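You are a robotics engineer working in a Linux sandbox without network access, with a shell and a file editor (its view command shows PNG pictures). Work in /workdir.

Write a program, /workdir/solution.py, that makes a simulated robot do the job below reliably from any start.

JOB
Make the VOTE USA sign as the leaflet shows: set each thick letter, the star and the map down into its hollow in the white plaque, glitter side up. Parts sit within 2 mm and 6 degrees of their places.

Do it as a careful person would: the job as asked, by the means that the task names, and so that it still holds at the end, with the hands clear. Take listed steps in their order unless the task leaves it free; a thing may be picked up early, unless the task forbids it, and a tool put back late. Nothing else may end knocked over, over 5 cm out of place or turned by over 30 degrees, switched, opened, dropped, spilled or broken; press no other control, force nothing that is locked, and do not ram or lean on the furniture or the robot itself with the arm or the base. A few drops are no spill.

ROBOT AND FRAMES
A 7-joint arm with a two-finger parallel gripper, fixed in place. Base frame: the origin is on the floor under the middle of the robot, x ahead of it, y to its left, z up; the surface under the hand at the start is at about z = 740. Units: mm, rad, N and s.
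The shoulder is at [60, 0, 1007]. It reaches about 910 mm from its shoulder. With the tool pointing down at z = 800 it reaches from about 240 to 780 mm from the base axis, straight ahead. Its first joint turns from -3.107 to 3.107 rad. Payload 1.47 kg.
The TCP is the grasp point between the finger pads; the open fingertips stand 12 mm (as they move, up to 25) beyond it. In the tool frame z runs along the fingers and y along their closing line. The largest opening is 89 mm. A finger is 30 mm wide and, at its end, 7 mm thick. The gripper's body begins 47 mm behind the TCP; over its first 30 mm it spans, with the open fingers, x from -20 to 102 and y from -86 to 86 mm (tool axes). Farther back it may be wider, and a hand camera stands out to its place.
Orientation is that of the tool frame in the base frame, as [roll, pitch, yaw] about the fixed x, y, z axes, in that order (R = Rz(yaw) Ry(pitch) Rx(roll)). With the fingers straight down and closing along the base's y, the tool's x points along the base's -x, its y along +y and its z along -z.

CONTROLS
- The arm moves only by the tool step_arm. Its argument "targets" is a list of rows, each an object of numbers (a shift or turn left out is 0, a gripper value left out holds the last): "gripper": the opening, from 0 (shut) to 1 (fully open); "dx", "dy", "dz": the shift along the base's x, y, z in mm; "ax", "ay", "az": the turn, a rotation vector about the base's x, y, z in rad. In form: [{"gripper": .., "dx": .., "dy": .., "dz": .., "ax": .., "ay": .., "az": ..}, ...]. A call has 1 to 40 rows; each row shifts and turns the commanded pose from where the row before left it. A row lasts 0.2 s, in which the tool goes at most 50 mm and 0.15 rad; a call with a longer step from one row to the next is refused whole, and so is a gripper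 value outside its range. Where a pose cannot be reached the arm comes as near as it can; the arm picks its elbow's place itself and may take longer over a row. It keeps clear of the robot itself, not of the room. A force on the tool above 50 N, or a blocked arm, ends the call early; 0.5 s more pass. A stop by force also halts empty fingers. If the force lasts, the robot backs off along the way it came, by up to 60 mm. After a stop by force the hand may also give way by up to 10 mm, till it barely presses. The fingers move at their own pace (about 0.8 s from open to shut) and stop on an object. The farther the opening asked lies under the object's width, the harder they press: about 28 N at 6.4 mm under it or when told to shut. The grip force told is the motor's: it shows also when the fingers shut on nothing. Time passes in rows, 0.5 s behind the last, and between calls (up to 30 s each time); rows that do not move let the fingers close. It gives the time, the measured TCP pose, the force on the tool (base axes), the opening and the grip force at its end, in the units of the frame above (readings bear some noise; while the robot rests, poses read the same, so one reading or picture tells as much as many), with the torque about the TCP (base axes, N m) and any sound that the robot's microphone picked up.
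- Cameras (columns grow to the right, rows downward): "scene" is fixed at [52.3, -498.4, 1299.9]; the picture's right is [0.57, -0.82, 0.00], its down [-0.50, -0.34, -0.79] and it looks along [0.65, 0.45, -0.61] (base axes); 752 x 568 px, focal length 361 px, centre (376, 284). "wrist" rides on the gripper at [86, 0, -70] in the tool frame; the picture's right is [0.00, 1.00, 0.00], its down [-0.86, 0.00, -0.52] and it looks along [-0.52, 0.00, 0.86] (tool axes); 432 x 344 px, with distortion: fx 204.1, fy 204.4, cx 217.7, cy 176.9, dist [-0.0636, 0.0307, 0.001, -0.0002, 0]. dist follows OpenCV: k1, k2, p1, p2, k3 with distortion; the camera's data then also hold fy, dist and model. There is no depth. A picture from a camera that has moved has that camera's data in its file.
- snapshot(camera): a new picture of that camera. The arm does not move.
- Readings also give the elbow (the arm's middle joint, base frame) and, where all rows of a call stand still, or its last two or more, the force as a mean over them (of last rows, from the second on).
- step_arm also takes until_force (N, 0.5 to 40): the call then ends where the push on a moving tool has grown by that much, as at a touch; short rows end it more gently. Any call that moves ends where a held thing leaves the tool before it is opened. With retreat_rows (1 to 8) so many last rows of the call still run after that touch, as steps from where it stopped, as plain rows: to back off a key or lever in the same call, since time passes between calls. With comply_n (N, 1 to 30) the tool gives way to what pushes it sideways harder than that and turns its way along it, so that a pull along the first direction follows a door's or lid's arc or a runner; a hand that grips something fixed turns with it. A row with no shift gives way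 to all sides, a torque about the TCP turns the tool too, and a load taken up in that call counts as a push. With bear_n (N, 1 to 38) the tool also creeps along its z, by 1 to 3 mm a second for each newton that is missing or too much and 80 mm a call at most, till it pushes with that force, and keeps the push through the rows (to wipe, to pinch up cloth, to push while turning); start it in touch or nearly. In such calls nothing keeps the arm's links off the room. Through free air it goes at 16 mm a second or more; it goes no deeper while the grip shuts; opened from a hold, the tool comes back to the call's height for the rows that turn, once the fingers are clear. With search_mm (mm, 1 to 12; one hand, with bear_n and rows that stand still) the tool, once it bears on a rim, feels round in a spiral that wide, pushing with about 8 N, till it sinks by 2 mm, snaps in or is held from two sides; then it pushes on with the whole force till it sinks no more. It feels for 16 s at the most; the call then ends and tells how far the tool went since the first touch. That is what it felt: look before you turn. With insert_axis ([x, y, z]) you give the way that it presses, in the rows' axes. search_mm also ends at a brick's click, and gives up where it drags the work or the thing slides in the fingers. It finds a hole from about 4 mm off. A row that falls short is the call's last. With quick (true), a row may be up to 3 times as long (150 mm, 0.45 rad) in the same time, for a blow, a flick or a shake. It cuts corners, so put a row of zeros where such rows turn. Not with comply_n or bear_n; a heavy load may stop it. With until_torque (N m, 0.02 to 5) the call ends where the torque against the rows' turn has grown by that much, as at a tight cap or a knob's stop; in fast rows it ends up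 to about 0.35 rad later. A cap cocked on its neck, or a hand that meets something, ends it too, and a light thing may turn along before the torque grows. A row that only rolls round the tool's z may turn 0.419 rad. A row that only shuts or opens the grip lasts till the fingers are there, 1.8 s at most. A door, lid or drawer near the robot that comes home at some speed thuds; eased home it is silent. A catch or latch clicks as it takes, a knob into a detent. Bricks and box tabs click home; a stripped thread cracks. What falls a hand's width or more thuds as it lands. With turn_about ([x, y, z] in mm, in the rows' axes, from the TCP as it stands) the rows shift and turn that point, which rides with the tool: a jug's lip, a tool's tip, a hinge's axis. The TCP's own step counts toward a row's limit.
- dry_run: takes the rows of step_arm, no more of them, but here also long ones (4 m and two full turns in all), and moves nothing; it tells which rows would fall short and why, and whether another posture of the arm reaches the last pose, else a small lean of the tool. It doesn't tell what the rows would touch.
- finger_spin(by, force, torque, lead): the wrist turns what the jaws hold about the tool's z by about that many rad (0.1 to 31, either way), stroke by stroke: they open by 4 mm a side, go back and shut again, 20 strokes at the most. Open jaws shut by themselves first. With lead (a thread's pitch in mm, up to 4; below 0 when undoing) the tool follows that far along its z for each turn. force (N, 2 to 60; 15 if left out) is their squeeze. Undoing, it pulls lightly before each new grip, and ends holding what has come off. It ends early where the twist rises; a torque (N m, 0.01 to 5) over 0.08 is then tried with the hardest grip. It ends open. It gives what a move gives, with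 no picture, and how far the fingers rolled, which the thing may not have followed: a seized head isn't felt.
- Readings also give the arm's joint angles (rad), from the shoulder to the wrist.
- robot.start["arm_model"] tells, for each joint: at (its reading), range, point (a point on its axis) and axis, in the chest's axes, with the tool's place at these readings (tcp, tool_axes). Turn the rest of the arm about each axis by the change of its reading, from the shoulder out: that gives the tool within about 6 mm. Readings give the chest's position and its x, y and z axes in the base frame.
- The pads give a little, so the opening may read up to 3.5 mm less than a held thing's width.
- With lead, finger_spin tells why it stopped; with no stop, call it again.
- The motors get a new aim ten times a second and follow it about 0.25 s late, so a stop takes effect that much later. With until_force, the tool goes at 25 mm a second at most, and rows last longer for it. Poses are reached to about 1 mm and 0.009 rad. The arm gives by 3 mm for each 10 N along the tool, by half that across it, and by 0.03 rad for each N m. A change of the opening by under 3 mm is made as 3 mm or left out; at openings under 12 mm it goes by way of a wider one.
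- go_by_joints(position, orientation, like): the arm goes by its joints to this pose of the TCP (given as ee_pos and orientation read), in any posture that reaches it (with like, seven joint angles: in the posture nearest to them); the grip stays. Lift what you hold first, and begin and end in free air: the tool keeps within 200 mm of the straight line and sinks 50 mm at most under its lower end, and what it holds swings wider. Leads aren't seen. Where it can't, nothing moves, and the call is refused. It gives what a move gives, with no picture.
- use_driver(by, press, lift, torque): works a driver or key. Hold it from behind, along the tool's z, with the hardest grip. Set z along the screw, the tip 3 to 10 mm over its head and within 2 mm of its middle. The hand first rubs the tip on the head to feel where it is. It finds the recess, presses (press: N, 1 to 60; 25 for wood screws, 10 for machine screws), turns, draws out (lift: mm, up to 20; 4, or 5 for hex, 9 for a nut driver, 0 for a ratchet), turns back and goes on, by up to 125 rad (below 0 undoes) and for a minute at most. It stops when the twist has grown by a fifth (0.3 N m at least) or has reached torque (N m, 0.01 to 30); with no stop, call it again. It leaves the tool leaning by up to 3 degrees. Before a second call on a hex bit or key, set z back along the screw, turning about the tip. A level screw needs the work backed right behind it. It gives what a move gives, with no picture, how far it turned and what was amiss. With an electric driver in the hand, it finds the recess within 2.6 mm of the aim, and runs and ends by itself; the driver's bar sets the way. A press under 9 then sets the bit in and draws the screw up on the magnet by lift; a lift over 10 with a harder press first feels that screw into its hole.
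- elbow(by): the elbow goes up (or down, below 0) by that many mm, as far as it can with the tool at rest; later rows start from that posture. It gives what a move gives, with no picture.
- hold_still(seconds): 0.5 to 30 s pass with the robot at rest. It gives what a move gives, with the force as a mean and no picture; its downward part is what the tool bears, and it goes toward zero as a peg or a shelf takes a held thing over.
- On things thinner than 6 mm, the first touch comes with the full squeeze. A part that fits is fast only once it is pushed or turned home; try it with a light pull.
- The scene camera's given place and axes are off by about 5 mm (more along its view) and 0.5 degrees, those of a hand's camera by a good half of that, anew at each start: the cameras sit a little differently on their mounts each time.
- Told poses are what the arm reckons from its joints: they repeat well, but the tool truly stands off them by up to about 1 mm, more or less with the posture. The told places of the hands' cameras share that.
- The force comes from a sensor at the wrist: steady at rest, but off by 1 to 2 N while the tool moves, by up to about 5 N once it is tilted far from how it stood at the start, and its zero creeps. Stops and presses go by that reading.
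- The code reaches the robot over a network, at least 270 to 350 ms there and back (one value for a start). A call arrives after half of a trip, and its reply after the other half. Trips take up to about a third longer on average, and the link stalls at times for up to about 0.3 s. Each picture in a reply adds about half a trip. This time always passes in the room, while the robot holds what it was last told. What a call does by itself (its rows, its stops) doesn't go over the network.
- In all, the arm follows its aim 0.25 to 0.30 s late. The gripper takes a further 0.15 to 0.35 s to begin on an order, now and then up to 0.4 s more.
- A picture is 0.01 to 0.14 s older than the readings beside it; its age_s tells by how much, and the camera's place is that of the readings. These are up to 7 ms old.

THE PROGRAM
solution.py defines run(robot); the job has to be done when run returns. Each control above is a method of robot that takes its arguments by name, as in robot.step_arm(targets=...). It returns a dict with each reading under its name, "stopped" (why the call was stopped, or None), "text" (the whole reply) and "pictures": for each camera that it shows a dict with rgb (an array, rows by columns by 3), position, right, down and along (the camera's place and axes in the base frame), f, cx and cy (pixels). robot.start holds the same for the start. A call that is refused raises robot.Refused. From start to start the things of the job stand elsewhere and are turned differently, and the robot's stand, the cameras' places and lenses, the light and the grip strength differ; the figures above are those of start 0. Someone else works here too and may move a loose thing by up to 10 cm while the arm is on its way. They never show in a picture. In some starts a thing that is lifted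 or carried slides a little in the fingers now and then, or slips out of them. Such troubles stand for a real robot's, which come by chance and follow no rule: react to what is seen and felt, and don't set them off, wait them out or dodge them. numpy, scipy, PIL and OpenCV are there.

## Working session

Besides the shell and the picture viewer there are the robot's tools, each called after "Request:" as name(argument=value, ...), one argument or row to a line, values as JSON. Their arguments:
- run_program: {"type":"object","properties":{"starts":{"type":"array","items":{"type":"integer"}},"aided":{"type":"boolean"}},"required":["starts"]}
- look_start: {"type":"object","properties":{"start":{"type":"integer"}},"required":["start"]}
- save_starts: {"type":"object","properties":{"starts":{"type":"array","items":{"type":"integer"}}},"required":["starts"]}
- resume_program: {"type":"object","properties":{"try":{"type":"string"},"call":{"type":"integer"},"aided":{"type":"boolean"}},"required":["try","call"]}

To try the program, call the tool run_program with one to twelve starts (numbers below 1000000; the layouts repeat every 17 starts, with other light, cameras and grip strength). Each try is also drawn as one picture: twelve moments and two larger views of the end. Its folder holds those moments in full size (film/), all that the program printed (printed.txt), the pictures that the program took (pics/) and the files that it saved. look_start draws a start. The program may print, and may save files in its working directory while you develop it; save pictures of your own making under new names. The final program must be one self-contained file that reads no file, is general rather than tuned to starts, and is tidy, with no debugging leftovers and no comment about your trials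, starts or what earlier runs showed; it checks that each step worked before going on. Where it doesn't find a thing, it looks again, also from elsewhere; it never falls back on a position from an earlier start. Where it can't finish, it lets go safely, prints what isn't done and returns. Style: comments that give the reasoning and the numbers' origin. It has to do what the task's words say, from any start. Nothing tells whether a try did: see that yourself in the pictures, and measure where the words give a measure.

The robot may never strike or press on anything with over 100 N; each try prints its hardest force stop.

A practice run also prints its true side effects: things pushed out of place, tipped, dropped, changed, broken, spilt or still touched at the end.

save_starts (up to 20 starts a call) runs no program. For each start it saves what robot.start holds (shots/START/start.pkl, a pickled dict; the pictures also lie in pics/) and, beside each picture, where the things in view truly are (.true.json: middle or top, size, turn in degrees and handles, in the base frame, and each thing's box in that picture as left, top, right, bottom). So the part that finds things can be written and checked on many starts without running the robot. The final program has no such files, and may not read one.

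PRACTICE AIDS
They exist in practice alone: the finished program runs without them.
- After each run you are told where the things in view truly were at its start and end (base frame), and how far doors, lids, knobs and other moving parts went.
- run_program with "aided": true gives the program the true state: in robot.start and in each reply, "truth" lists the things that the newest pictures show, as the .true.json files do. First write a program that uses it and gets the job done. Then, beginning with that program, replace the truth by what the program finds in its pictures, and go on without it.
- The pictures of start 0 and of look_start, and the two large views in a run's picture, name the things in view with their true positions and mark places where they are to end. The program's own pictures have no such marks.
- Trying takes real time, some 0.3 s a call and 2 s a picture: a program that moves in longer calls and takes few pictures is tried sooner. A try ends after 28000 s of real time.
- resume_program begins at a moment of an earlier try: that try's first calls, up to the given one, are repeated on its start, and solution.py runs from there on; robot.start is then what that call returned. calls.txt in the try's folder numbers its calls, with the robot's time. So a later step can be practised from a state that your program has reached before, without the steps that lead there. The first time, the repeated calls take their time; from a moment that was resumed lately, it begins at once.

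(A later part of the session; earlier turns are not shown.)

```bash
cd /workdir/dev; wc -l src/*; cat src/00_head.py src/70_arm.py
```

```text
    19 src/00_head.py
   180 src/10_kit.py
   241 src/20_view.py
    36 src/30_plaque.py
    96 src/40_room.py
   136 src/50_parts.py
   154 src/55_fallen.py
   244 src/60_plan.py
   144 src/70_arm.py
   785 src/80_job.py
    81 src/99_debug.py
  2116 total
"""Make the VOTE USA sign: set nine thick parts into their hollows in the white plaque.

The wrist camera is first calibrated on the plaque itself, and the table, the walls and the
standing leaflet are measured, because the hand has to work close to all of them. Then, in the
leaflet's order, each part is found, gripped upright across its height, carried low to its
hollow, set down by touch and checked by eye. A part that cannot be gripped that way where it
lies is first brought to a roomy spot. Units are mm, rad and N; poses on the table are
[x, y, yaw] in the base frame.
"""
import collections
import copy
import functools
import itertools

import cv2
import numpy as np
from scipy import ndimage
from scipy.spatial.transform import Rotation



# ---------------------------------------------------------------- the arm

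TOUCH = 3.5  # N; the force reading is off by up to 2 N while the tool moves
COARSE = 0.75  # the arm rounds its aim to steps of 1 mm and 0.009 rad, so it may miss by this much


class Slipped(Exception):
    """The held part has left the fingers."""


class Arm:
    """Moves by tool poses. step_arm only takes steps from the last commanded pose, so that is kept."""

    def __init__(self, robot):
        self.robot, self.reading = robot, robot.start
        self.mount = np.zeros(6)
        self.lean = np.zeros(3)  # a small turn on top of the aim, see settle
        self.gripped = None  # the opening at which a part is held
        # The last joint tells on which side of its stop the wrist is.
        self.aim = np.r_[0, 0, 0, bearing(self.position) - self.reading["joint angles"][6], 0]
        self.aim, self.aim_axes = self.pose, self.rotation
        told = robot.start["pictures"]["wrist"]["position"]
        self.camera = (np.asarray(told) - self.position) @ self.rotation

    @property
    def position(self):
        return np.array(self.reading["ee_pos"], float)

    @property
    def rotation(self):
        return Rotation.from_euler("xyz", self.reading["orientation"]).as_matrix()

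    @property
    def opening(self):
        return self.reading["opening"]

    @property
    def pose(self):
        axes = self.rotation
        return np.r_[self.position, self.aim[3] + wrap(yaw_of(axes) - self.aim[3]), np.arcsin(axes[2, 0])]

    @property
    def elbow_is_up(self):
        sideways = unit(bearing(wrist_of(self.pose)[0]) + np.pi / 2)
        return abs((self.reading["elbow"] - SHOULDER)[:2] @ sideways) < 30

    def leaning_axes(self, pose):
        return Rotation.from_rotvec(self.lean).as_matrix() @ tool_axes(pose)

    def move(self, goal, step=40.0, **options):
        """Go straight to a pose; False if the arm was stopped or fell short."""
        goal = np.array(goal, float)
        change = goal - self.aim
        count = int(max(np.linalg.norm(change[:3]) / step, np.linalg.norm(change[3:]) / 0.13)) + 1
        rows = []
        for pose in np.linspace(self.aim, goal, count + 1)[1:]:
            axes = self.leaning_axes(pose)
            turn = Rotation.from_matrix(axes @ self.aim_axes.T).as_rotvec()
            rows.append(dict(zip(("dx", "dy", "dz", "ax", "ay", "az"),
                                 map(float, np.r_[pose[:3] - self.aim[:3], turn]))))
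            self.aim, self.aim_axes = pose, axes
        rows.append({})  # the arm follows its aim late
        return all(self.take(self.robot.step_arm(targets=rows[first:first + 40], **options))
                   for first in range(0, len(rows), 40))

    def take(self, reading):
        """Take in the reply to a move; False if the arm was stopped or fell short."""
        self.reading = reading
        short = reading["stopped"] or "out of reach" in reading["text"]
        if short:  # the commanded pose is now where the tool got to
            self.aim, self.aim_axes = self.pose, self.rotation
        if self.gripped and (self.opening < self.gripped - 8 or "left the tool" in str(short)):
            raise Slipped
        return not short

    def go(self, goal, step=40.0):
        """A long move, in stages. As the hand turns, the elbow wanders sideways by about 0.15 rad
        for each rad; unless it is raised again in between, the forearm ends up against the wall."""
        stages = int(np.linalg.norm(goal[3:] - self.aim[3:]) / 0.8) + 1
        for pose in np.linspace(self.aim, goal, stages + 1)[1:]:
            arrived = self.move(pose, step)
            if not self.elbow_is_up:
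                self.take(self.robot.elbow(by=300))
            if not arrived:
                return False
        return True

    def raise_elbow(self):
        """All planning is for the elbow up. It starts swung aside if the wrist is near its stop, and
        comes up only when the hand has been turned away from there; False if it does not."""
        side = np.sign(bearing(self.aim) - self.aim[3])
        for turn in (1.8, 1.0, 0.2, -0.6):
            if not self.elbow_is_up:
                self.go(np.r_[self.aim[:3], bearing(self.aim) - side * turn, 0])
        return self.elbow_is_up

    def lift_to(self, z):
        return self.move(np.r_[self.aim[:2], z, self.aim[3:]], step=15)

    def lower_to(self, z, step=2.0):
        """Go down gently; False if something was touched before."""
        aim = self.aim
        if self.move(np.r_[aim[:2], z, aim[3:]], step=step, until_force=TOUCH):
            return True
        # After a touch the commanded pose stays on the rows' line.
        self.aim, self.aim_axes = np.r_[aim[:2], self.position[2], aim[3:]], self.leaning_axes(aim)
        return False

    def settle(self, goal, point=None):
        """Bring x, y and yaw to the goal's, as nearly as the arm's steps allow.

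        A point well beyond the TCP can be placed between the steps, by leaning the tool by a degree
        at most: one step of turn moves the underside of a held part by only 0.3 mm.
        """
        fine = point is not None
        point = point if fine else np.zeros(3)
        for _ in range(8):
            lever = self.rotation @ point
            miss = (goal[:3] + tool_axes(goal) @ point - self.position - lever) * [1, 1, 0]
            turn = goal[3] - self.pose[3]
            turn = turn if abs(turn) > 0.0055 else 0
            if np.linalg.norm(miss) < (0.25 if fine else COARSE) and not turn:
                return
            miss += np.cross(self.lean, lever) * [1, 1, 0]  # as it would be without the lean
            if np.linalg.norm(miss) > COARSE:
                self.lean, shift = np.zeros(3), 0.8 * miss
            else:
                self.lean, shift = np.cross(lever, miss) / max(lever @ lever, 1), np.zeros(3)
            if not self.move(self.aim + np.r_[shift, turn, 0]):
                return

    def open_to(self, opening):
        self.gripped = None
        self.reading = self.robot.step_arm(targets=[{"gripper": float(min(opening / FULL_OPENING, 1))}])

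    def grip(self):
        self.open_to(0)
        self.gripped = self.opening

    def look(self):
        picture = self.robot.snapshot(camera="wrist")["pictures"]["wrist"]
        return View(picture, self.mount, (self.position, self.rotation, self.opening))
```

```bash
cd /workdir/dev; cat src/80_job.py; cat starttest.py
```

```text
# ---------------------------------------------------------------- the job

SURE = 0.7  # share of an outline that has to lie on edges for a thing to count as recognised
RELEASE = 3.0  # by which each pad opens from a seated part
RESCUES = 6  # steps spent on a lost part before the others go first; a face-down one takes three or four

# Where a part is tried in its hollow: the middle, then two rings of a lattice finer than the play.
# The third number turns it, in mm at its farthest point.
OFFSETS = np.array([(0, 0, 0), (0.7, 0, 0), (-0.7, 0, 0), (0, 0, 0.7), (0, 0, -0.7)]
                   + [(*(0.7 * unit(np.radians(angle))), 0) for angle in (60, 240, 120, 300)]
                   + [(*(1.3 * unit(np.radians(angle))), 0) for angle in (30, 210, 150, 330, 90, 270)])


class GiveUp(Exception):
    """The job cannot go on."""


class Job:
    def __init__(self, robot):
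        self.robot, self.arm = robot, Arm(robot)
        self.room = None
        self.plaque, self.top = None, 740.0 + PLAQUE_HEIGHT  # the top is measured by touch later
        self.loose = {}  # part: its last Sighting
        self.seated = []
        self.lost = {}  # part: near where it slipped out or leans
        self.overturned = {}  # part: the room that it takes up, as (shape, pose, top)
        self.rescues = collections.Counter()  # part: steps spent on getting it back
        self.disturbed = False  # something has fallen on the plaque or been fetched from it
        self.hold = None

    # ------------------------------------------------------------ getting about

    def travel(self, goal):
        """Go to a pose by a free way; False if there is none or the arm was stopped."""
        arm, carrying = self.arm, self.hold is not None
        arm.lean = np.zeros(3)
        way = self.room.route(arm.aim, goal, arm.opening, carrying)
        return way is not None and all(arm.go(pose, step=20 if carrying else 40) for pose in way)

    @property
    def level(self):
        """The height of travel; it clears a lost part that has fallen on top of others."""
        return self.room.z + HOVER + (22 if self.lost else 0)

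    def hover(self, poses):
        return np.where(np.arange(5) == 2, self.level, poses)

    def look_down(self, xy, higher=0, skip=0, slant=(0, 0)):
        """A view from as straight above a point, or as near to a slant, as the room allows; or None."""
        target = np.r_[xy[:2], self.room.z + PART_HEIGHT]
        poses = self.room.viewpoints(target, self.level + higher, self.arm.camera, self.arm.aim[3], slant)
        for pose in poses[skip::10][:4]:
            if self.travel(pose):
                if self.arm.opening < FULL_OPENING - 3:
                    self.arm.open_to(FULL_OPENING)
                return self.arm.look()
        return None

    def things(self, but=None):
        """What lies on the table, as (shape, pose, top)."""
        return ([(PLAQUE, self.plaque, self.top)]
                + [(part, self.home(part), self.seated_top) for part in self.seated if part is not but]
                + [(part, seen.pose, seen.top) for part, seen in self.loose.items() if part is not but]
                + [thing for part, thing in self.overturned.items() if part is not but and part in self.lost])

    def home(self, part):
        return compose(self.plaque, part.home)

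    @property
    def seated_top(self):
        return self.top - HOLLOW_DEPTH + PART_HEIGHT

    # ------------------------------------------------------------ learning the place

    def spot_plaque(self):
        """The plaque's rough pose. The arm may hide it from the fixed camera, so it turns and looks."""
        arm = self.arm
        scene = View(self.robot.start["pictures"]["scene"])
        for turn in (None, 1.3, 0, -1.3, -2.5, 2.5):
            if turn is not None:
                arm.go(np.r_[arm.aim[:3], bearing(arm.aim) - turn, 0])
                scene = View(self.robot.snapshot(camera="scene")["pictures"]["scene"])
            pose, score = max((spot_plaque(view, (350, 0), 550, self.top) for view in (scene, arm.look())),
                              key=lambda found: found[1])
            if score > 0.4:
                return pose
        raise GiveUp("the plaque was not found")

    def circle_plaque(self):
        """Views from high above the plaque, all round; they give its pose and a first calibration."""
        arm = self.arm
        high = self.top + 285  # the fingertips pass over the leaflet
        arm.lift_to(max(high, arm.aim[2]))
        for _ in range(3):
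            outward = bearing(self.plaque)
            spot = np.r_[self.plaque[:2] - 30 * unit(outward), high]
            side = np.sign(bearing(arm.aim) - arm.aim[3]) or 1
            views = []
            for turn in (2.4, 1.4, 0.45, -0.45, -1.4, -2.4):
                arm.go(np.r_[spot, outward - side * turn, 0])
                views.append(arm.look())
            self.plaque, _ = spot_plaque(views[-1], self.plaque, 130, self.top)
            plaque, _, mount, shares = calibrate(views, self.plaque, self.top, arm.mount, (10, 6, 3, 2))
            if shares.min() > 0.6:  # otherwise it was moved between the views
                self.plaque, arm.mount = plaque, mount
                for view in views:
                    view.set_mount(mount)
                return views
        raise GiveUp("the plaque could not be measured")

    def measure_room(self, views):
        """Find the table's front, then go along it, looking ahead, to its end; then the leaflet."""
        arm, z = self.arm, self.top - PLAQUE_HEIGHT
        front = find_front(views, self.plaque, z)
        if front is None:
            raise GiveUp("the table's edge was not found")
        end, u, along = None, 0.0, []
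        for _ in range(4):
            for turn in (-0.35, 0.35):  # two views, so that the fingers hide nothing in both
                pose = unwound(np.r_[placed([u, 130], front), arm.aim[2], front[2] + np.pi + turn, 0])
                pose[3] = bearing(pose) + np.clip(pose[3] - bearing(pose), -2.4, 2.4)
                if reachable(pose):
                    arm.go(pose)
                    along.append(arm.look())
            end = find_end(views + along, front, self.plaque, z)
            room_left = 350 if end is None else local(end[:2], front)[0] - u
            if room_left < 280:
                break
            u += room_left - 230
        if end is None:
            end = compose(front, [u + 230, 0, 0])  # the table goes on farther than the arm can reach
        self.room = Room(end, z, find_leaflet(views + along, end, z))

    def feel(self, places, height):
        """The height that the shut fingers feel at one of these places, within 10 mm; or None."""
        arm, tip = self.arm, fingertip(0)
        poses = unwound([np.r_[xy[:2], height + tip, arm.aim[3] + turn, 0]
                         for xy in places for turn in np.radians(np.arange(0, 360, 15))])
        poses = poses[reachable(poses) & (self.room.clearance(poses, 0) > TIGHT)]
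        for pose in poses[np.argsort(abs(poses[:, 3] - arm.aim[3]), kind="stable")][:3]:
            arm.open_to(0)
            if self.travel(self.hover(pose)):
                arm.lift_to(pose[2] + 10)
                touched = not arm.lower_to(pose[2] - 10, step=1.5)
                height = arm.position[2] - tip
                self.let_go(0)
                return height if touched else None
        return None

    def touch_plaque(self):
        """Feel the plaque's height, on the bare strip between its two rows."""
        top = self.feel(placed([[-20, 0], [-70, 0], [30, 0]], self.plaque), self.top)
        if top is not None:
            self.top, self.room.z = top, top - PLAQUE_HEIGHT
        return top is not None

    def refine_camera(self, high_views):
        """Add close views of both ends of the plaque, from either side, to the calibration."""
        arm, views = self.arm, []
        arm.lift_to(self.room.z + 110)
        arm.open_to(FULL_OPENING)
        for turn, x in ((1.5, -60), (1.5, 60), (0, 0), (-1.5, 60), (-1.5, -60)):
            pose = np.r_[placed([x, 0], self.plaque), self.room.z + 110, 0, 0]
            pose[3] = bearing(pose) + turn * np.sign(high_views[-1].hand[1][1, 0] or 1)
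            if reachable(pose) and self.room.clearance(pose, FULL_OPENING) > MARGIN and self.travel(pose):
                views.append(arm.look())
        plaque, _, mount, shares = calibrate(high_views + views, self.plaque, self.top, arm.mount, (5, 3, 2, 2))
        if len(views) < 2 or shares.min() < 0.6:
            return False
        self.plaque, arm.mount = plaque, mount
        return True

    def learn_place(self):
        if not self.arm.raise_elbow():
            raise GiveUp("the elbow does not come up")
        self.plaque = self.spot_plaque()
        for _ in range(3):
            views = self.circle_plaque()
            self.measure_room(views)
            if self.touch_plaque() and self.refine_camera(views):
                return
        raise GiveUp("the camera could not be calibrated")

    # ------------------------------------------------------------ keeping track of things

    def track_plaque(self, view):
        """Measure the plaque anew in this view; if it has been moved, find it. False if that fails."""
        empty = [part for part in PARTS if part not in self.seated]
        pose, top, (seen, matched) = fit_plaque([view], self.plaque, self.top, empty)
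        if matched < 0.5 * seen or seen < 40:
            pose, _ = spot_plaque(view, self.plaque, 130, self.top)
            pose, top, (seen, matched) = fit_plaque([view], pose, self.top, empty)
        if matched < 0.5 * seen or seen < 40:
            return False
        self.plaque = pose
        return True

    def review_plaque(self):
        """Measure the plaque anew from high enough to see it whole, even if it has been moved."""
        for skip in (0, 4, 8):
            view = self.look_down(self.plaque, 150, skip)
            if view and self.track_plaque(view):
                return
        raise GiveUp("the plaque was not found again")

    def missing(self):
        return [part for part in PARTS if part not in self.seated and part not in self.loose]

    def recognise(self, view, xy, half, res):
        """Bring the loose parts within half of a point up to date. Gives the places where something
        looks like a part without being recognised, the likeliest first."""
        top = self.room.z + PART_HEIGHT
        grid, matches = match_parts(view, [part for part in PARTS if part not in self.seated], xy, half, top, res)
        on_table = ((self.room.inset(grid.xy) > 0) & (self.room.gap(grid.points) > 5)
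                    & (PLAQUE.distance(grid.points, self.plaque) > 0))
        found, likeness = [], 0
        for part, (score, yaw) in matches.items():
            pose, best = grid.peak(score * on_table, yaw)
            if best > 0.3:
                found.append((part, fit_part([view], part, pose, top)))
            # The pale star and map match about 0.2 lower than the letters.
            likeness = np.maximum(likeness, (score + (0 if part.gold else 0.2)) * on_table)
        taken = []
        for part, seen in sorted(found, key=lambda pair: -pair[1].share):
            if seen.share > SURE and all(np.linalg.norm(seen.pose[:2] - other) > 20 for other in taken):
                self.loose = {other: known for other, known in self.loose.items()
                              if np.linalg.norm(known.pose[:2] - seen.pose[:2]) > 20}
                self.loose[part] = seen
                taken.append(seen.pose[:2])
        for shape, pose, _ in self.things():
            likeness = likeness * (shape.distance(grid.points, pose) > 12)
        places = []
        while np.max(likeness) > 0.55:
            place, _ = grid.peak(likeness, likeness)
            places.append(place[:2])
            likeness *= np.linalg.norm(grid.xy - place[:2], axis=-1) > 35
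        return places

    def search(self, wanted):
        """Look over the table until the wanted parts are found; then closely at doubtful places."""
        spots = [(u, v) for row, u in enumerate(np.arange(-90, -OWN_LENGTH, -180))
                 for v in ((90, 230, 370) if row == 0 else (220, 80) if row % 2 else (80, 220))]
        doubtful = []
        for spot in placed(np.array(spots, float), self.room.table):
            if not set(wanted) & set(self.missing()):
                return
            view = self.look_down(spot, 100)
            doubtful += self.recognise(view, spot, 150, 1.5) if view else []
        visited = []
        for place in doubtful:
            known = visited + [seen.pose[:2] for seen in self.loose.values()]
            if set(wanted) & set(self.missing()) and all(np.linalg.norm(xy - place) > 25 for xy in known):
                visited.append(place)
                view = self.look_down(place)
                if view:
                    self.recognise(view, place, 60, 1.0)

    def locate(self, part):
        """A fresh view from above in which the part is recognised, or None."""
        for _ in range(4):
            if part not in self.loose:
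                self.search([part])
            if part not in self.loose:
                return None
            xy = self.loose.pop(part).pose[:2]
            for skip, half in ((0, 60), (3, 120)):  # the second view is from elsewhere, against glare
                view = self.look_down(xy, 20 * skip, skip)
                if view:
                    self.recognise(view, xy, half, 1.0)
                if part in self.loose:
                    if skip == 0 and np.linalg.norm(self.loose[part].pose[:2] - xy) < 15:
                        return view
                    break
        return None

    # ------------------------------------------------------------ choosing grips

    def grip_costs(self, grips, pose, underside, slack, things):
        """Tool poses for these grips on a part at this pose, and how awkward each is (inf: impossible)."""
        poses = tool_for(grips.tool, pose, underside)
        openings = grips.width + 2 * slack
        room = np.minimum(self.room.clearance(poses, openings), self.room.clearance(self.hover(poses), openings))
        cost = np.full(len(poses), np.inf)
        good = reachable(poses) & (room > TIGHT) & (openings < FULL_OPENING)
        fingers = finger_gap(poses[good], openings[good], things)
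        cost[good] = np.where(fingers > 2, 4 / np.maximum(fingers, 1) + 15 / room[good], np.inf)
        return poses, cost

    def setting_costs(self, part):
        """The grips that can set a part into its hollow, what each costs there, and the part's turn
        against the hollow (other than 0 only for a symmetric part)."""
        grips = grips_of(part, SETTING_TILTS, SETTING_TIPS)
        twists = np.arange(part.symmetry) * 2 * np.pi / part.symmetry
        # Across the part's height the fingers come to stand in the free strips beside its row.
        costs = np.array([2 * abs(np.sin(grips.tool[:, 3] + twist)) + self.grip_costs(
< truncated lines 297-477 >
...))
            self.hold = fit_hold(views[-2:], taken)
            face = self.hold.top_face(views[-1])
            top = at_height(placed(part.outer, face), face[3])
            return self.track_plaque(views[-1].without(np.vstack([top, top - [0, 0, PART_HEIGHT]])))

        for _ in range(3):
            over = self.hover(goal())
            if not (self.travel(over) and sight()):
                return False
            if np.linalg.norm(self.hover(goal()) - over) < 5:
                break
        floor = goal()[2]
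        arm.move(goal() + [0, 0, HOLLOW_DEPTH + 16, 0, 0])
        arm.lower_to(floor + HOLLOW_DEPTH + 2.5)
        for count, offset in enumerate(OFFSETS):
            if count % 5 == 0 and not sight():
                break
            arm.settle(goal(offset), self.hold.origin)
            arm.lower_to(floor - 3, step=1)
            over_rim = arm.position[2] - floor - HOLLOW_DEPTH
            if over_rim < -2.5:
                self.seated.append(part)
                self.let_go(self.hold.opening + 1.5 + 2 * RELEASE)
                return True
            if abs(over_rim) > 1.5:  # the part has slid in the fingers and has to be taken anew
                break
            arm.lift_to(arm.position[2] + 2)
        arm.lift_to(self.level)
        return False

    def is_seated(self, part):
        """A part that leans on the rim of its hollow stands at least 3 mm too high in the middle."""
        top = self.feel([self.home(part)], self.seated_top)
        return top is not None and abs(top - self.seated_top) < 2

    def confirm(self, part):
        if not self.is_seated(part):
            self.seated.remove(part)
            self.lost[part] = self.home(part)[:2]

    def shift(self, part, view):
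        """Carry a part to a roomy spot; False if there is no way to."""
        seen = self.loose[part]
        grip = self.shifting_grip(part, seen, grips_of(part, SHIFTING_TILTS, SHIFTING_TIPS))
        if grip is None or next(self.roomy_poses(part, seen, *grip), None) is None:
            return False
        if self.pick(part, view, *grip):
            self.put_away(itertools.chain(self.roomy_poses(part, seen, *grip), [seen.pose]))
        return True

    def drag(self, part):
        """Pull a part that the open fingers cannot get at towards the open; False if there is no way to."""
        arm, seen, plan = self.arm, self.loose[part], self.dragging_way(part)
        if plan is None:
            return False
        pose, way = plan
        arm.open_to(0)
        if not self.travel(self.hover(pose)):
            return False
        arm.settle(pose)
        if not arm.lower_to(pose[2] - 6, step=1.5) and arm.position[2] < pose[2] + 4:
            arm.lift_to(arm.aim[2] - 2)  # about 6 N, as the arm gives
            arm.move(arm.aim + np.r_[way, 0, 0, 0], step=5)
            self.loose[part] = seen._replace(pose=seen.pose + np.r_[way, 0])
        arm.lift_to(self.level)
        return True

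    def make_room(self, part, view):
        """Move a part to where it can be gripped; False if there is no way to."""
        return self.shift(part, view) or self.drag(part)

    def move_neighbour(self, part, xy, within):
        """Move the nearest part that may be in the way of the one at xy; False if none can be moved."""
        distance = {other: np.linalg.norm(seen.pose[:2] - xy) for other, seen in self.loose.items() if other is not part}
        for other in sorted(distance, key=distance.get):
            view = distance[other] < within and self.locate(other)
            if view and self.make_room(other, view):
                return True
        return False

    def put_away(self, poses):
        """Set the held part down at the first of these poses that works."""
        if not any(self.set_down(pose) for pose in poses):
            raise GiveUp("a part could not be set down")

    # ------------------------------------------------------------ mishaps

    def after_slip(self):
        """Note where the held part got lost. If it still hangs in the fingers, set it down first."""
        arm = self.arm
        self.lost[self.hold.part], self.disturbed = arm.position[:2], True
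        arm.open_to(0)
        if arm.opening > 4:
            arm.lower_to(self.room.z + fingertip(0))
        self.let_go(arm.opening + 1.5 + 2 * RELEASE)

    def catch(self, part, shape, seen, tilts=SHIFTING_TILTS):
        """Take up a fallen part as if it had this level shape; False if it was not caught.

        It may lean, so the fingers open wide and go down by touch, as deep as its neighbours allow.
        """
        arm = self.arm
        grips = (self.shifting_grip(part, seen, grips_of(shape, tilts, tips), slack)
                 for tips, slack in itertools.product((3.5, 7.5, 11.5), (2 * SLACK, SLACK)))
        grip = next(filter(None, grips), None)
        if grip is None or self.room.inset(seen.pose[:2]) < 0:
            return False
        pose, width = grip
        opening = width + 2 * SLACK
        if finger_gap(pose[None], np.array([opening + 2 * SLACK]), self.things(but=part))[0] > 2:
            opening += 2 * SLACK
        arm.open_to(opening)
        if not self.travel(self.hover(pose)):
            return False
        self.disturbed = True
        narrow = max(width - 14, 0)  # no farther, since the fingertips swing down as they shut
        if not arm.lower_to(pose[2]):
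            arm.lift_to(arm.position[2] + 1 + fingertip(narrow) - fingertip(opening))
        arm.open_to(narrow)
        if abs(arm.opening - width) > 10:
            self.let_go(opening)
            return False
        arm.grip()
        self.lift(part, seen)
        return True

    def retrieve(self, part, seen, drop):
        """Take a part that is still face up off what it lies on, and set it on the table, on its
        lowest corner; False if it was not caught."""
        if not self.catch(part, part, seen):
            return False
        arm, hold = self.arm, self.hold
        self.hold = hold._replace(origin=hold.origin - drop * arm.rotation[2])
        tool = self.tool_at(seen.pose, seen.top - PART_HEIGHT - drop)
        self.put_away(self.roomy_poses(part, seen._replace(top=seen.top - drop), tool, hold.opening + 1.5))
        del self.lost[part]
        return True

    def turn_up(self, part, body):
        """Bring a part one step nearer to lying face up on the table; False if it was not caught.

        From wherever it is, it is carried to open table. If it stands, it is pushed over there. If
        it lies flat on its face, or stands so low that a push would only slide it, the hand tilts
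        from one side to the other on the way, which stands it on end.
        """
        arm, (shape, seen) = self.arm, stand_in(part, body)
        height = np.ptp(prism(part, 2)[0] @ body.axes[2])
        low = height < 2 * PART_HEIGHT - 1 if is_standing(body) else body.axes[2, 2] < -0.96
        turning = low and self.catch(part, shape, seen, TURNING_TILTS)
        if not (turning or self.catch(part, shape, seen)):
            return False
        tilt = sum(TURNING_TILTS) - arm.aim[4] if turning else arm.aim[4]
        # The side of its back, along the tool's y.
        back = -np.sign(body.axes[:, 2] @ arm.rotation[:, 1]) if is_standing(body) and not low else 0
        if not any(self.travel(self.hover(pose)) for pose in self.righting_poses(part, tilt, 28 * back)):
            raise GiveUp("there is no room to turn a part over")
        arm.lower_to(self.room.z + 20)
        self.lost[part] = (arm.position + arm.rotation @ self.hold.origin)[:2]
        self.let_go(self.hold.opening + 2 * SLACK)
        if back:
            self.push_over(self.lost[part], back * arm.rotation[:2, 1], height)
        return True

    def push_over(self, xy, way, height):
        """Tip a standing part onto its back, by a push near its top; lower down it would only slide."""
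        arm, start = self.arm, PART_HEIGHT / 2 + 2 * FINGER_END + 5
        pose = np.r_[xy - start * way, self.room.z + height - 9 + fingertip(0), arm.aim[3], 0]
        arm.open_to(0)
        if self.travel(self.hover(pose)) and arm.lower_to(pose[2]):
            # Its top edge rises by about 4 mm as it tips, and has to pass its foot by some way.
            arm.move(pose + np.r_[(start + 14) * way, 4, 0, 0], step=2, until_force=2 * TOUCH)
        arm.lift_to(self.level)

    def examine(self, part, xy):
        """The Body of a lost part near this point, from slanting views all round; or None."""
        views = [self.look_down(xy, 0, slant=0.55 * unit(self.room.table[2] + angle)) for angle in np.arange(5) * 1.26]
        views = [view for view in views if view]
        if len(views) < 3:
            return None
        body = Traces(views, xy, self.room, self.things(but=part)).find(part, 25)
        return body if body.score > (0.35 if part.gold else 0.25) else None

    def fetch(self, part, views, centre, ruled_out):
        """Look in these views for a part that does not lie face up on the table, and help it on."""
        for seen in spot_fallen(views, part, centre, self.room.z, self.things()):
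            if self.retrieve(part, *upright(part, seen)):
                return True
        xy = Traces(views, centre, self.room, self.things()).find(part, 130, ruled_out).middle[:2]
        body = self.examine(part, xy)
        if body is None:
            ruled_out.append(xy)
            return False
        points = prism(part, 2)[0] @ body.axes.T
        hull = Shape(cv2.convexHull(points[:, :2].copy())[:, 0])
        self.overturned[part] = hull, np.r_[body.middle[:2], 0], body.middle[2] + points[:, 2].max()
        return self.turn_up(part, body) or self.move_neighbour(part, body.middle[:2], 70)

    def rescue(self, part):
        """Find a lost part and bring it nearer to lying on the table; False if it is not found."""
        xy, ruled_out = self.lost[part], []
        self.loose.pop(part, None)
        self.overturned.pop(part, None)
        self.arm.lift_to(self.level)
        self.review_plaque()
        if np.linalg.norm(xy - self.home(part)[:2]) < 15 and self.is_seated(part):  # it fell into place
            self.seated.append(part)
            del self.lost[part]
            return True
        for turn, centre in enumerate((xy, xy, *placed([[-65, 0], [65, 0]], self.plaque))):
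            views, places = [], []
            asides = 45 * unit(0.7 * turn + np.arange(4) * np.pi / 2)
            for view in filter(None, (self.look_down(centre + aside, 30) for aside in asides)):
                views.append(view)
                self.recognise(view, centre, 130, 1.5)
                if part in self.loose:
                    # If it lies flat on another part, two views place it 5 mm or more apart.
                    if any(np.linalg.norm(self.loose[part].pose[:2] - place) < 3 for place in places):
                        del self.lost[part]
                        return True
                    places.append(self.loose.pop(part).pose[:2])
            if views and self.fetch(part, views, centre, ruled_out):
                return True
            if turn == 0:  # it may have rolled off
                self.search([part])
            if part in self.loose:
                self.lost[part] = self.loose[part].pose[:2]
                return True
        return False

    # ------------------------------------------------------------ the work

    def attempt(self, part):
        """Bring a part one step nearer to its hollow; False if nothing can be done for it."""
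        last = self.loose[part].pose if part in self.loose else self.plaque
        view = self.locate(part)
        if view is None:  # it may lean, or lie on something
            self.lost.setdefault(part, last[:2])
            return self.rescues[part] < RESCUES
        grip, seen = self.setting_grip(part), self.loose[part]
        if grip is None:
            return self.make_room(part, view) or self.move_neighbour(part, seen.pose[:2], 150)
        pose, width, twist = grip
        if self.pick(part, view, pose, width):
            if not self.insert(twist):
                self.put_away(itertools.chain(self.roomy_poses(part, seen, pose, width), [seen.pose]))
                self.review_plaque()
            else:
                self.confirm(part)
        return True

    def place(self, part):
        """Work on a part until it sits in its hollow; whatever slips out on the way is fetched first."""
        for _ in range(20):
            fallen = next((other for other in self.lost if self.rescues[other] < RESCUES), None)
            try:
                if fallen:
                    self.rescues[fallen] += 1
                    if not self.rescue(fallen):
                        self.rescues[fallen] = RESCUES
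                elif not self.attempt(part):
                    return
            except Slipped:
                self.after_slip()
            if part in self.seated:
                return

    def check_again(self):
        """Feel the seated parts again, since what fell or was fetched may have loosened one."""
        self.review_plaque()
        for part in list(self.seated):
            self.confirm(part)
        self.disturbed = False

    def work(self):
        self.learn_place()
        self.search(PARTS)
        for turn in range(4):  # a part that was out of reach or out of sight may be found by now
            before = set(self.seated)
            self.rescues.clear()
            for part in PARTS:
                if part not in self.seated:
                    self.place(part)
            if self.disturbed:
                self.check_again()
            if len(self.seated) == len(PARTS) or (turn > 0 and set(self.seated) == before):
                return

    def withdraw(self):
        """Leave nothing in the fingers, and take the hand up from the work."""
        arm = self.arm
        if self.hold:
            arm.gripped = None
            arm.lower_to(self.room.z + fingertip(0))
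            self.let_go(arm.opening + 1.5 + 2 * RELEASE)
        if self.room:
            arm.lift_to(max(self.level, arm.aim[2]))
            self.look_down(self.plaque, 150)


def run(robot):
    job = Job(robot)
    try:
        job.work()
    except (GiveUp, robot.Refused) as reason:
        print("Stopped:", reason)
    job.withdraw()
    left = [part.name for part in PARTS if part not in job.seated]
    print("Not in the plaque: " + ", ".join(left) if left else "All nine parts sit in their hollows.")

def run(robot):
    def show(r,t=True): print(r['stopped'],np.round(r['joint angles'],2),r['elbow'],r['ee_pos'],r['text'][:600] if t else '')
    show(robot.start,0)
    show(robot.elbow(by=300))
    show(robot.elbow(by=40),0)
    r=robot.elbow(by=40); show(r,0)
    b=bearing(np.array(r['ee_pos']))
    show(robot.go_by_joints(position=r['ee_pos'],orientation=r['orientation'],like=[b,0,0,1.8,0,1.3,r['joint angles'][6]]))
```

```bash
cd /workdir/dev; sed -n 295,480p src/80_job.py
```

```text
        # Across the part's height the fingers come to stand in the free strips beside its row.
        costs = np.array([2 * abs(np.sin(grips.tool[:, 3] + twist)) + self.grip_costs(
            grips, self.home(part) + [0, 0, twist], self.top - HOLLOW_DEPTH, RELEASE, self.things(but=part))[1]
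            for twist in twists])
        cost = costs.min(0) + 6 * abs(grips.tool[:, 4]) - 0.4 * grips.firmness + 0.03 * grips.width
        good = np.isfinite(cost) & (grips.firmness > 3)
        return Grip(*(column[good] for column in grips)), cost[good], twists[costs.argmin(0)][good]

    def setting_grip(self, part):
        """The best grip by which a part can be taken where it lies and set into its hollow:
        (tool pose, width, turn of the part against its hollow), or None."""
        grips, there, twists = self.setting_costs(part)
        poses, here = self.grip_costs(grips, self.loose[part].pose, self.room.z, SLACK, self.things(but=part))
        if not np.isfinite(here).any():
            return None
        k = np.argmin(here + there)
        return poses[k], grips.width[k], twists[k]

    def shifting_grip(self, part, seen, grips, slack=SLACK):
        """The best of these grips by which a part can be taken where it is seen: (tool pose, width), or None."""
        poses, cost = self.grip_costs(grips, seen.pose, seen.top - PART_HEIGHT, slack, self.things(but=part))
        cost += 4 * abs(grips.tool[:, 4]) - 0.4 * grips.firmness + 0.02 * grips.width
        cost += 25 * np.cross(seen.lean, tool_axes(poses)[..., 1])[:, 2] ** 2  # the sides that still stand upright
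        k = np.argmin(cost)
        return (poses[k], grips.width[k]) if np.isfinite(cost[k]) else None

    def roomy_poses(self, part, seen, tool, width):
        """Poses on free table, the best first, to which a part that is gripped with the tool at this
        pose can be carried, and where it can then be taken by a grip that sets it into its hollow."""
        others = self.things(but=part)
        spots = placed(corners(np.arange(60 - OWN_LENGTH, -60, 15), np.arange(55, 330, 15), [self.room.z]), self.room.table)
        free = np.min([shape.distance(spots, pose) for shape, pose, _ in others], 0) - part.radius
        free = np.minimum(free, self.room.gap(spots) - part.radius - 10)
        cost = 0.01 * np.linalg.norm(spots[:, :2] - self.plaque[:2], axis=1) + 100 / np.clip(free, 1, 40)
        # Left of the plaque it would lie among the next job's things.
        cost += 3 * (local(spots, self.room.table)[:, 0] < local(self.plaque[:2], self.room.table)[0])
        grips, there, _ = self.setting_costs(part)
        inner = np.r_[local(tool[:2], seen.pose), tool[2] - seen.top + PART_HEIGHT, tool[3] - seen.pose[2], tool[4]]
        now = Grip(inner[None], np.array([width]), None)
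        tried = []
        for spot in spots[np.argsort(cost)][np.sort(cost) < 20]:
            if any(np.linalg.norm(spot - other) < 40 for other in tried):
                continue
            tried.append(spot)
            poses = [np.r_[spot[:2], yaw] for yaw in np.radians(np.arange(0, 360, 20))]
            costs = [self.grip_costs(now, pose, self.room.z, SLACK, others)[1][0]
                     + np.min(there + self.grip_costs(grips, pose, self.room.z, SLACK + 3, others)[1], initial=np.inf)
                     + 0.2 * abs(wrap(pose[2] + inner[3] - bearing(spot))) for pose in poses]
            for k in np.argsort(costs)[:min(np.isfinite(costs).sum(), 3)]:
                if self.room.route(self.hover(tool), self.hover(tool_for(inner, poses[k], 0)), width, True):
                    yield poses[k]
                    break

    def righting_poses(self, part, tilt, aside):
        """Tool poses with this tilt, the best first, at which the held part can be set on open table
        and has room to fall over by aside along the tool's y."""
        room, others = self.room, self.things(but=part)
        spots = placed(corners(np.arange(70 - OWN_LENGTH, -70, 20), np.arange(70, 330, 20), [room.z]), room.table)
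        poses = unwound([np.r_[spot[:2], room.z + 36, yaw, tilt] for spot in spots for yaw in np.arange(0, 6.2, 0.26)])
        poses = poses[reachable(poses) & reachable(self.hover(poses)) & reachable(poses * [1, 1, 1, 1, 0])]
        places = to_base(poses, np.array([[0, -aside / 2, 22], [0, aside, 22]]))
        free = np.min([shape.distance(places, pose) for shape, pose, _ in others]
                      + [room.gap(places) - 30, room.inset(places[..., :2]) - 20], (0, 2))
        gap = np.minimum(room.clearance(poses, 60), room.clearance(poses * [1, 1, 1, 1, 0], 60))
        cost = (300 / np.clip(free - part.radius, 1, 45) + 0.5 * abs(poses[:, 3] - self.arm.aim[3])
                + 0.01 * np.linalg.norm(poses[:, :2] - self.arm.aim[:2], axis=1))
        good = (gap > TIGHT) & (free > part.radius)
        return poses[good][np.argsort(cost[good])][::10]

    def dragging_way(self, part):
        """How a fingertip on its top can pull a part towards the open: (tool pose, shift), or None."""
        seen, others, room = self.loose[part], self.things(but=part), self.room
        steps = np.linspace(0, 1, 14)[:, None, None]
        ways = np.vstack([length * unit(room.table[2] + np.radians(np.arange(0, 360, 10)))
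                          for length in (40, 80, 130)])
        swept = at_height(placed(trace(part.outer, 4)[0], seen.pose) + (steps * ways)[:, :, None], room.z)
        near = np.min([shape.distance(swept, pose) for shape, pose, _ in others], 0).min(-1)
        wall, edge = room.gap(swept).min(-1), room.inset(swept[..., :2]).min(-1)
        far = np.linalg.norm(swept.mean(2)[..., :2] - SHOULDER[:2], axis=-1)
        ease = np.minimum(wall, 80) + 2 * np.minimum(near, 20) - 0.5 * np.maximum(far - 680, 0)
        gain = ease[-1] - ease[0] - 0.05 * np.linalg.norm(ways, axis=1)
        for gap, enough in ((near, 3), (wall, 5), (edge, 15)):
            gain[(gap < np.minimum(gap[0], enough) - 0.5).any(0)] = 0
        # The fingers' lowest edge bears on the part behind its middle, so that it cannot tip forward.
        core = placed(part.core, seen.pose)
        poses = np.array([(0, 0, 0, yaw, tilt) for yaw in room.table[2] + np.radians(np.arange(0, 360, 2.5))
                          for tilt in DRAGGING_TILTS])
        lowest = np.stack([-np.sign(poses[:, 4]) * FINGER_WIDTH / 2, 0 * poses[:, 4], 0 * poses[:, 4] + fingertip(0)], 1)
        poses[:, :3] = [0, 0, seen.top] - np.einsum("nij,nj->ni", tool_axes(poses), lowest)

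        def gaps(poses):
            return np.where(reachable(poses), room.clearance(poses, 0), 0)

        for way in ways[np.argsort(-gain)[:np.sum(gain > 5)]]:
            spots = placed([(-6, aside) for aside in (0, -2.5, 2.5, -5, 5)], np.r_[seen.pose[:2], np.arctan2(*way[::-1])])
            spots = core[np.argmin(np.linalg.norm(core - spots[:, None], axis=-1), 1)]
            starts = unwound(np.vstack([poses + np.r_[spot, 0, 0, 0] for spot in spots]))
            starts = starts[gaps(starts) > TIGHTEST]
            track = starts + steps * np.r_[way, 0, 0, 0]
            gap = gaps(np.concatenate([track, self.hover(track[[0, -1]])])).min(0)
            good = (gap > TIGHTEST) & (finger_gap(starts, 0 * gap, others) > 2)
            if good.any():
                aside = abs(local(starts[:, :2], seen.pose * [1, 1, 0] + [0, 0, np.arctan2(*way[::-1])])[:, 1])
                return starts[good][np.argmax((np.minimum(gap, 20) - 5 * abs(starts[:, 4]) - 0.2 * aside)[good])], way
        return None

    # ------------------------------------------------------------ handling

    def pick(self, part, top_view, pose, width):
        """Take a part with the tool at this pose; False if it is not where it was or was not caught."""
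        arm, seen = self.arm, self.loose[part]
        arm.open_to(width + 2 * SLACK)
        if not self.travel(self.hover(pose)):
            return False
        again = fit_part([top_view, arm.look()], part, seen.pose, seen.top, play=0.3)
        if again.share < 0.4 or np.linalg.norm(again.pose[:2] - seen.pose[:2]) > 1.5:
            return False
        arm.lift_to(pose[2] + 20)
        arm.settle(pose)
        down = arm.lower_to(pose[2])
        close = fit_part([arm.look()], part, again.pose, again.top)
        if not down or close.share < 0.3 or np.linalg.norm(close.pose[:2] - again.pose[:2]) > 3:
            arm.lift_to(self.level)
            return False
        arm.grip()
        if abs(arm.opening + 1.5 - width) > 4:
            self.let_go(width + 2 * SLACK)
            return False
        level = arm.pose[[0, 1, 3]]  # the pads centre the part between them and partly square it
        found, planned = relative(again.pose, level), relative(seen.pose, pose[[0, 1, 3]])
        held = compose(level, [found[0], planned[1], planned[2] + wrap(found[2] - planned[2]) / 2])
        del self.loose[part]
        self.lost.pop(part, None)
        self.lift(part, seen._replace(pose=held))
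        return True

    def lift(self, part, seen):
        arm = self.arm
        origin = np.r_[seen.pose[:2], seen.top - PART_HEIGHT] - arm.position
        self.hold = Hold(part, origin @ arm.rotation, seen.pose[2] - arm.pose[3], arm.opening)
        arm.lift_to(self.level)

    def let_go(self, opening):
        self.hold = None
        self.arm.open_to(opening)
        self.arm.lift_to(self.level)

    def tool_at(self, pose, underside):
        """The tool pose that brings the held part to this pose, with its underside at this height."""
        tool = np.r_[0, 0, 0, pose[2] - self.hold.heading, self.arm.aim[4]]
        tool[:3] = np.r_[pose[:2], underside] - tool_axes(tool) @ self.hold.origin
        return unwound(tool)

    def set_down(self, pose):
        """Set the held part on the table at this pose; False if that cannot be done."""
        arm, goal = self.arm, self.tool_at(pose, self.room.z)
        if not self.travel(self.hover(goal)):
            return False
        arm.lift_to(goal[2] + PART_HEIGHT + 12)
        arm.lower_to(goal[2] - 4)
        if arm.position[2] > goal[2] + PART_HEIGHT - 3:  # it stands on something
            arm.lift_to(self.level)
            return False
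        self.loose[self.hold.part] = Sighting(pose, self.room.z + PART_HEIGHT, 1)
        self.let_go(self.hold.opening + 2 * SLACK)
        return True

    def insert(self, twist):
        """Set the held part into its hollow; False if it does not go in.

        The errors of sight and arm together are about as large as the clearance, and the plaque is
        too light to be searched on under pressure. So the part is lowered with a light touch, and
        lifted and moved a little for as long as it lands on the rim.
        """
        arm, part, taken, views = self.arm, self.hold.part, self.hold, []

        def goal(offset=(0, 0, 0)):
            x, y, turn = offset
            pose = self.home(part) + np.r_[turned([x, y], arm.aim[3]), twist + turn / part.radius]
            return self.tool_at(pose, self.top - HOLLOW_DEPTH)

        def sight():
            views.append(arm.look())
            self.hold = fit_hold(views[-2:], taken)
            face = self.hold.top_face(views[-1])
            top = at_height(placed(part.outer, face), face[3])
```

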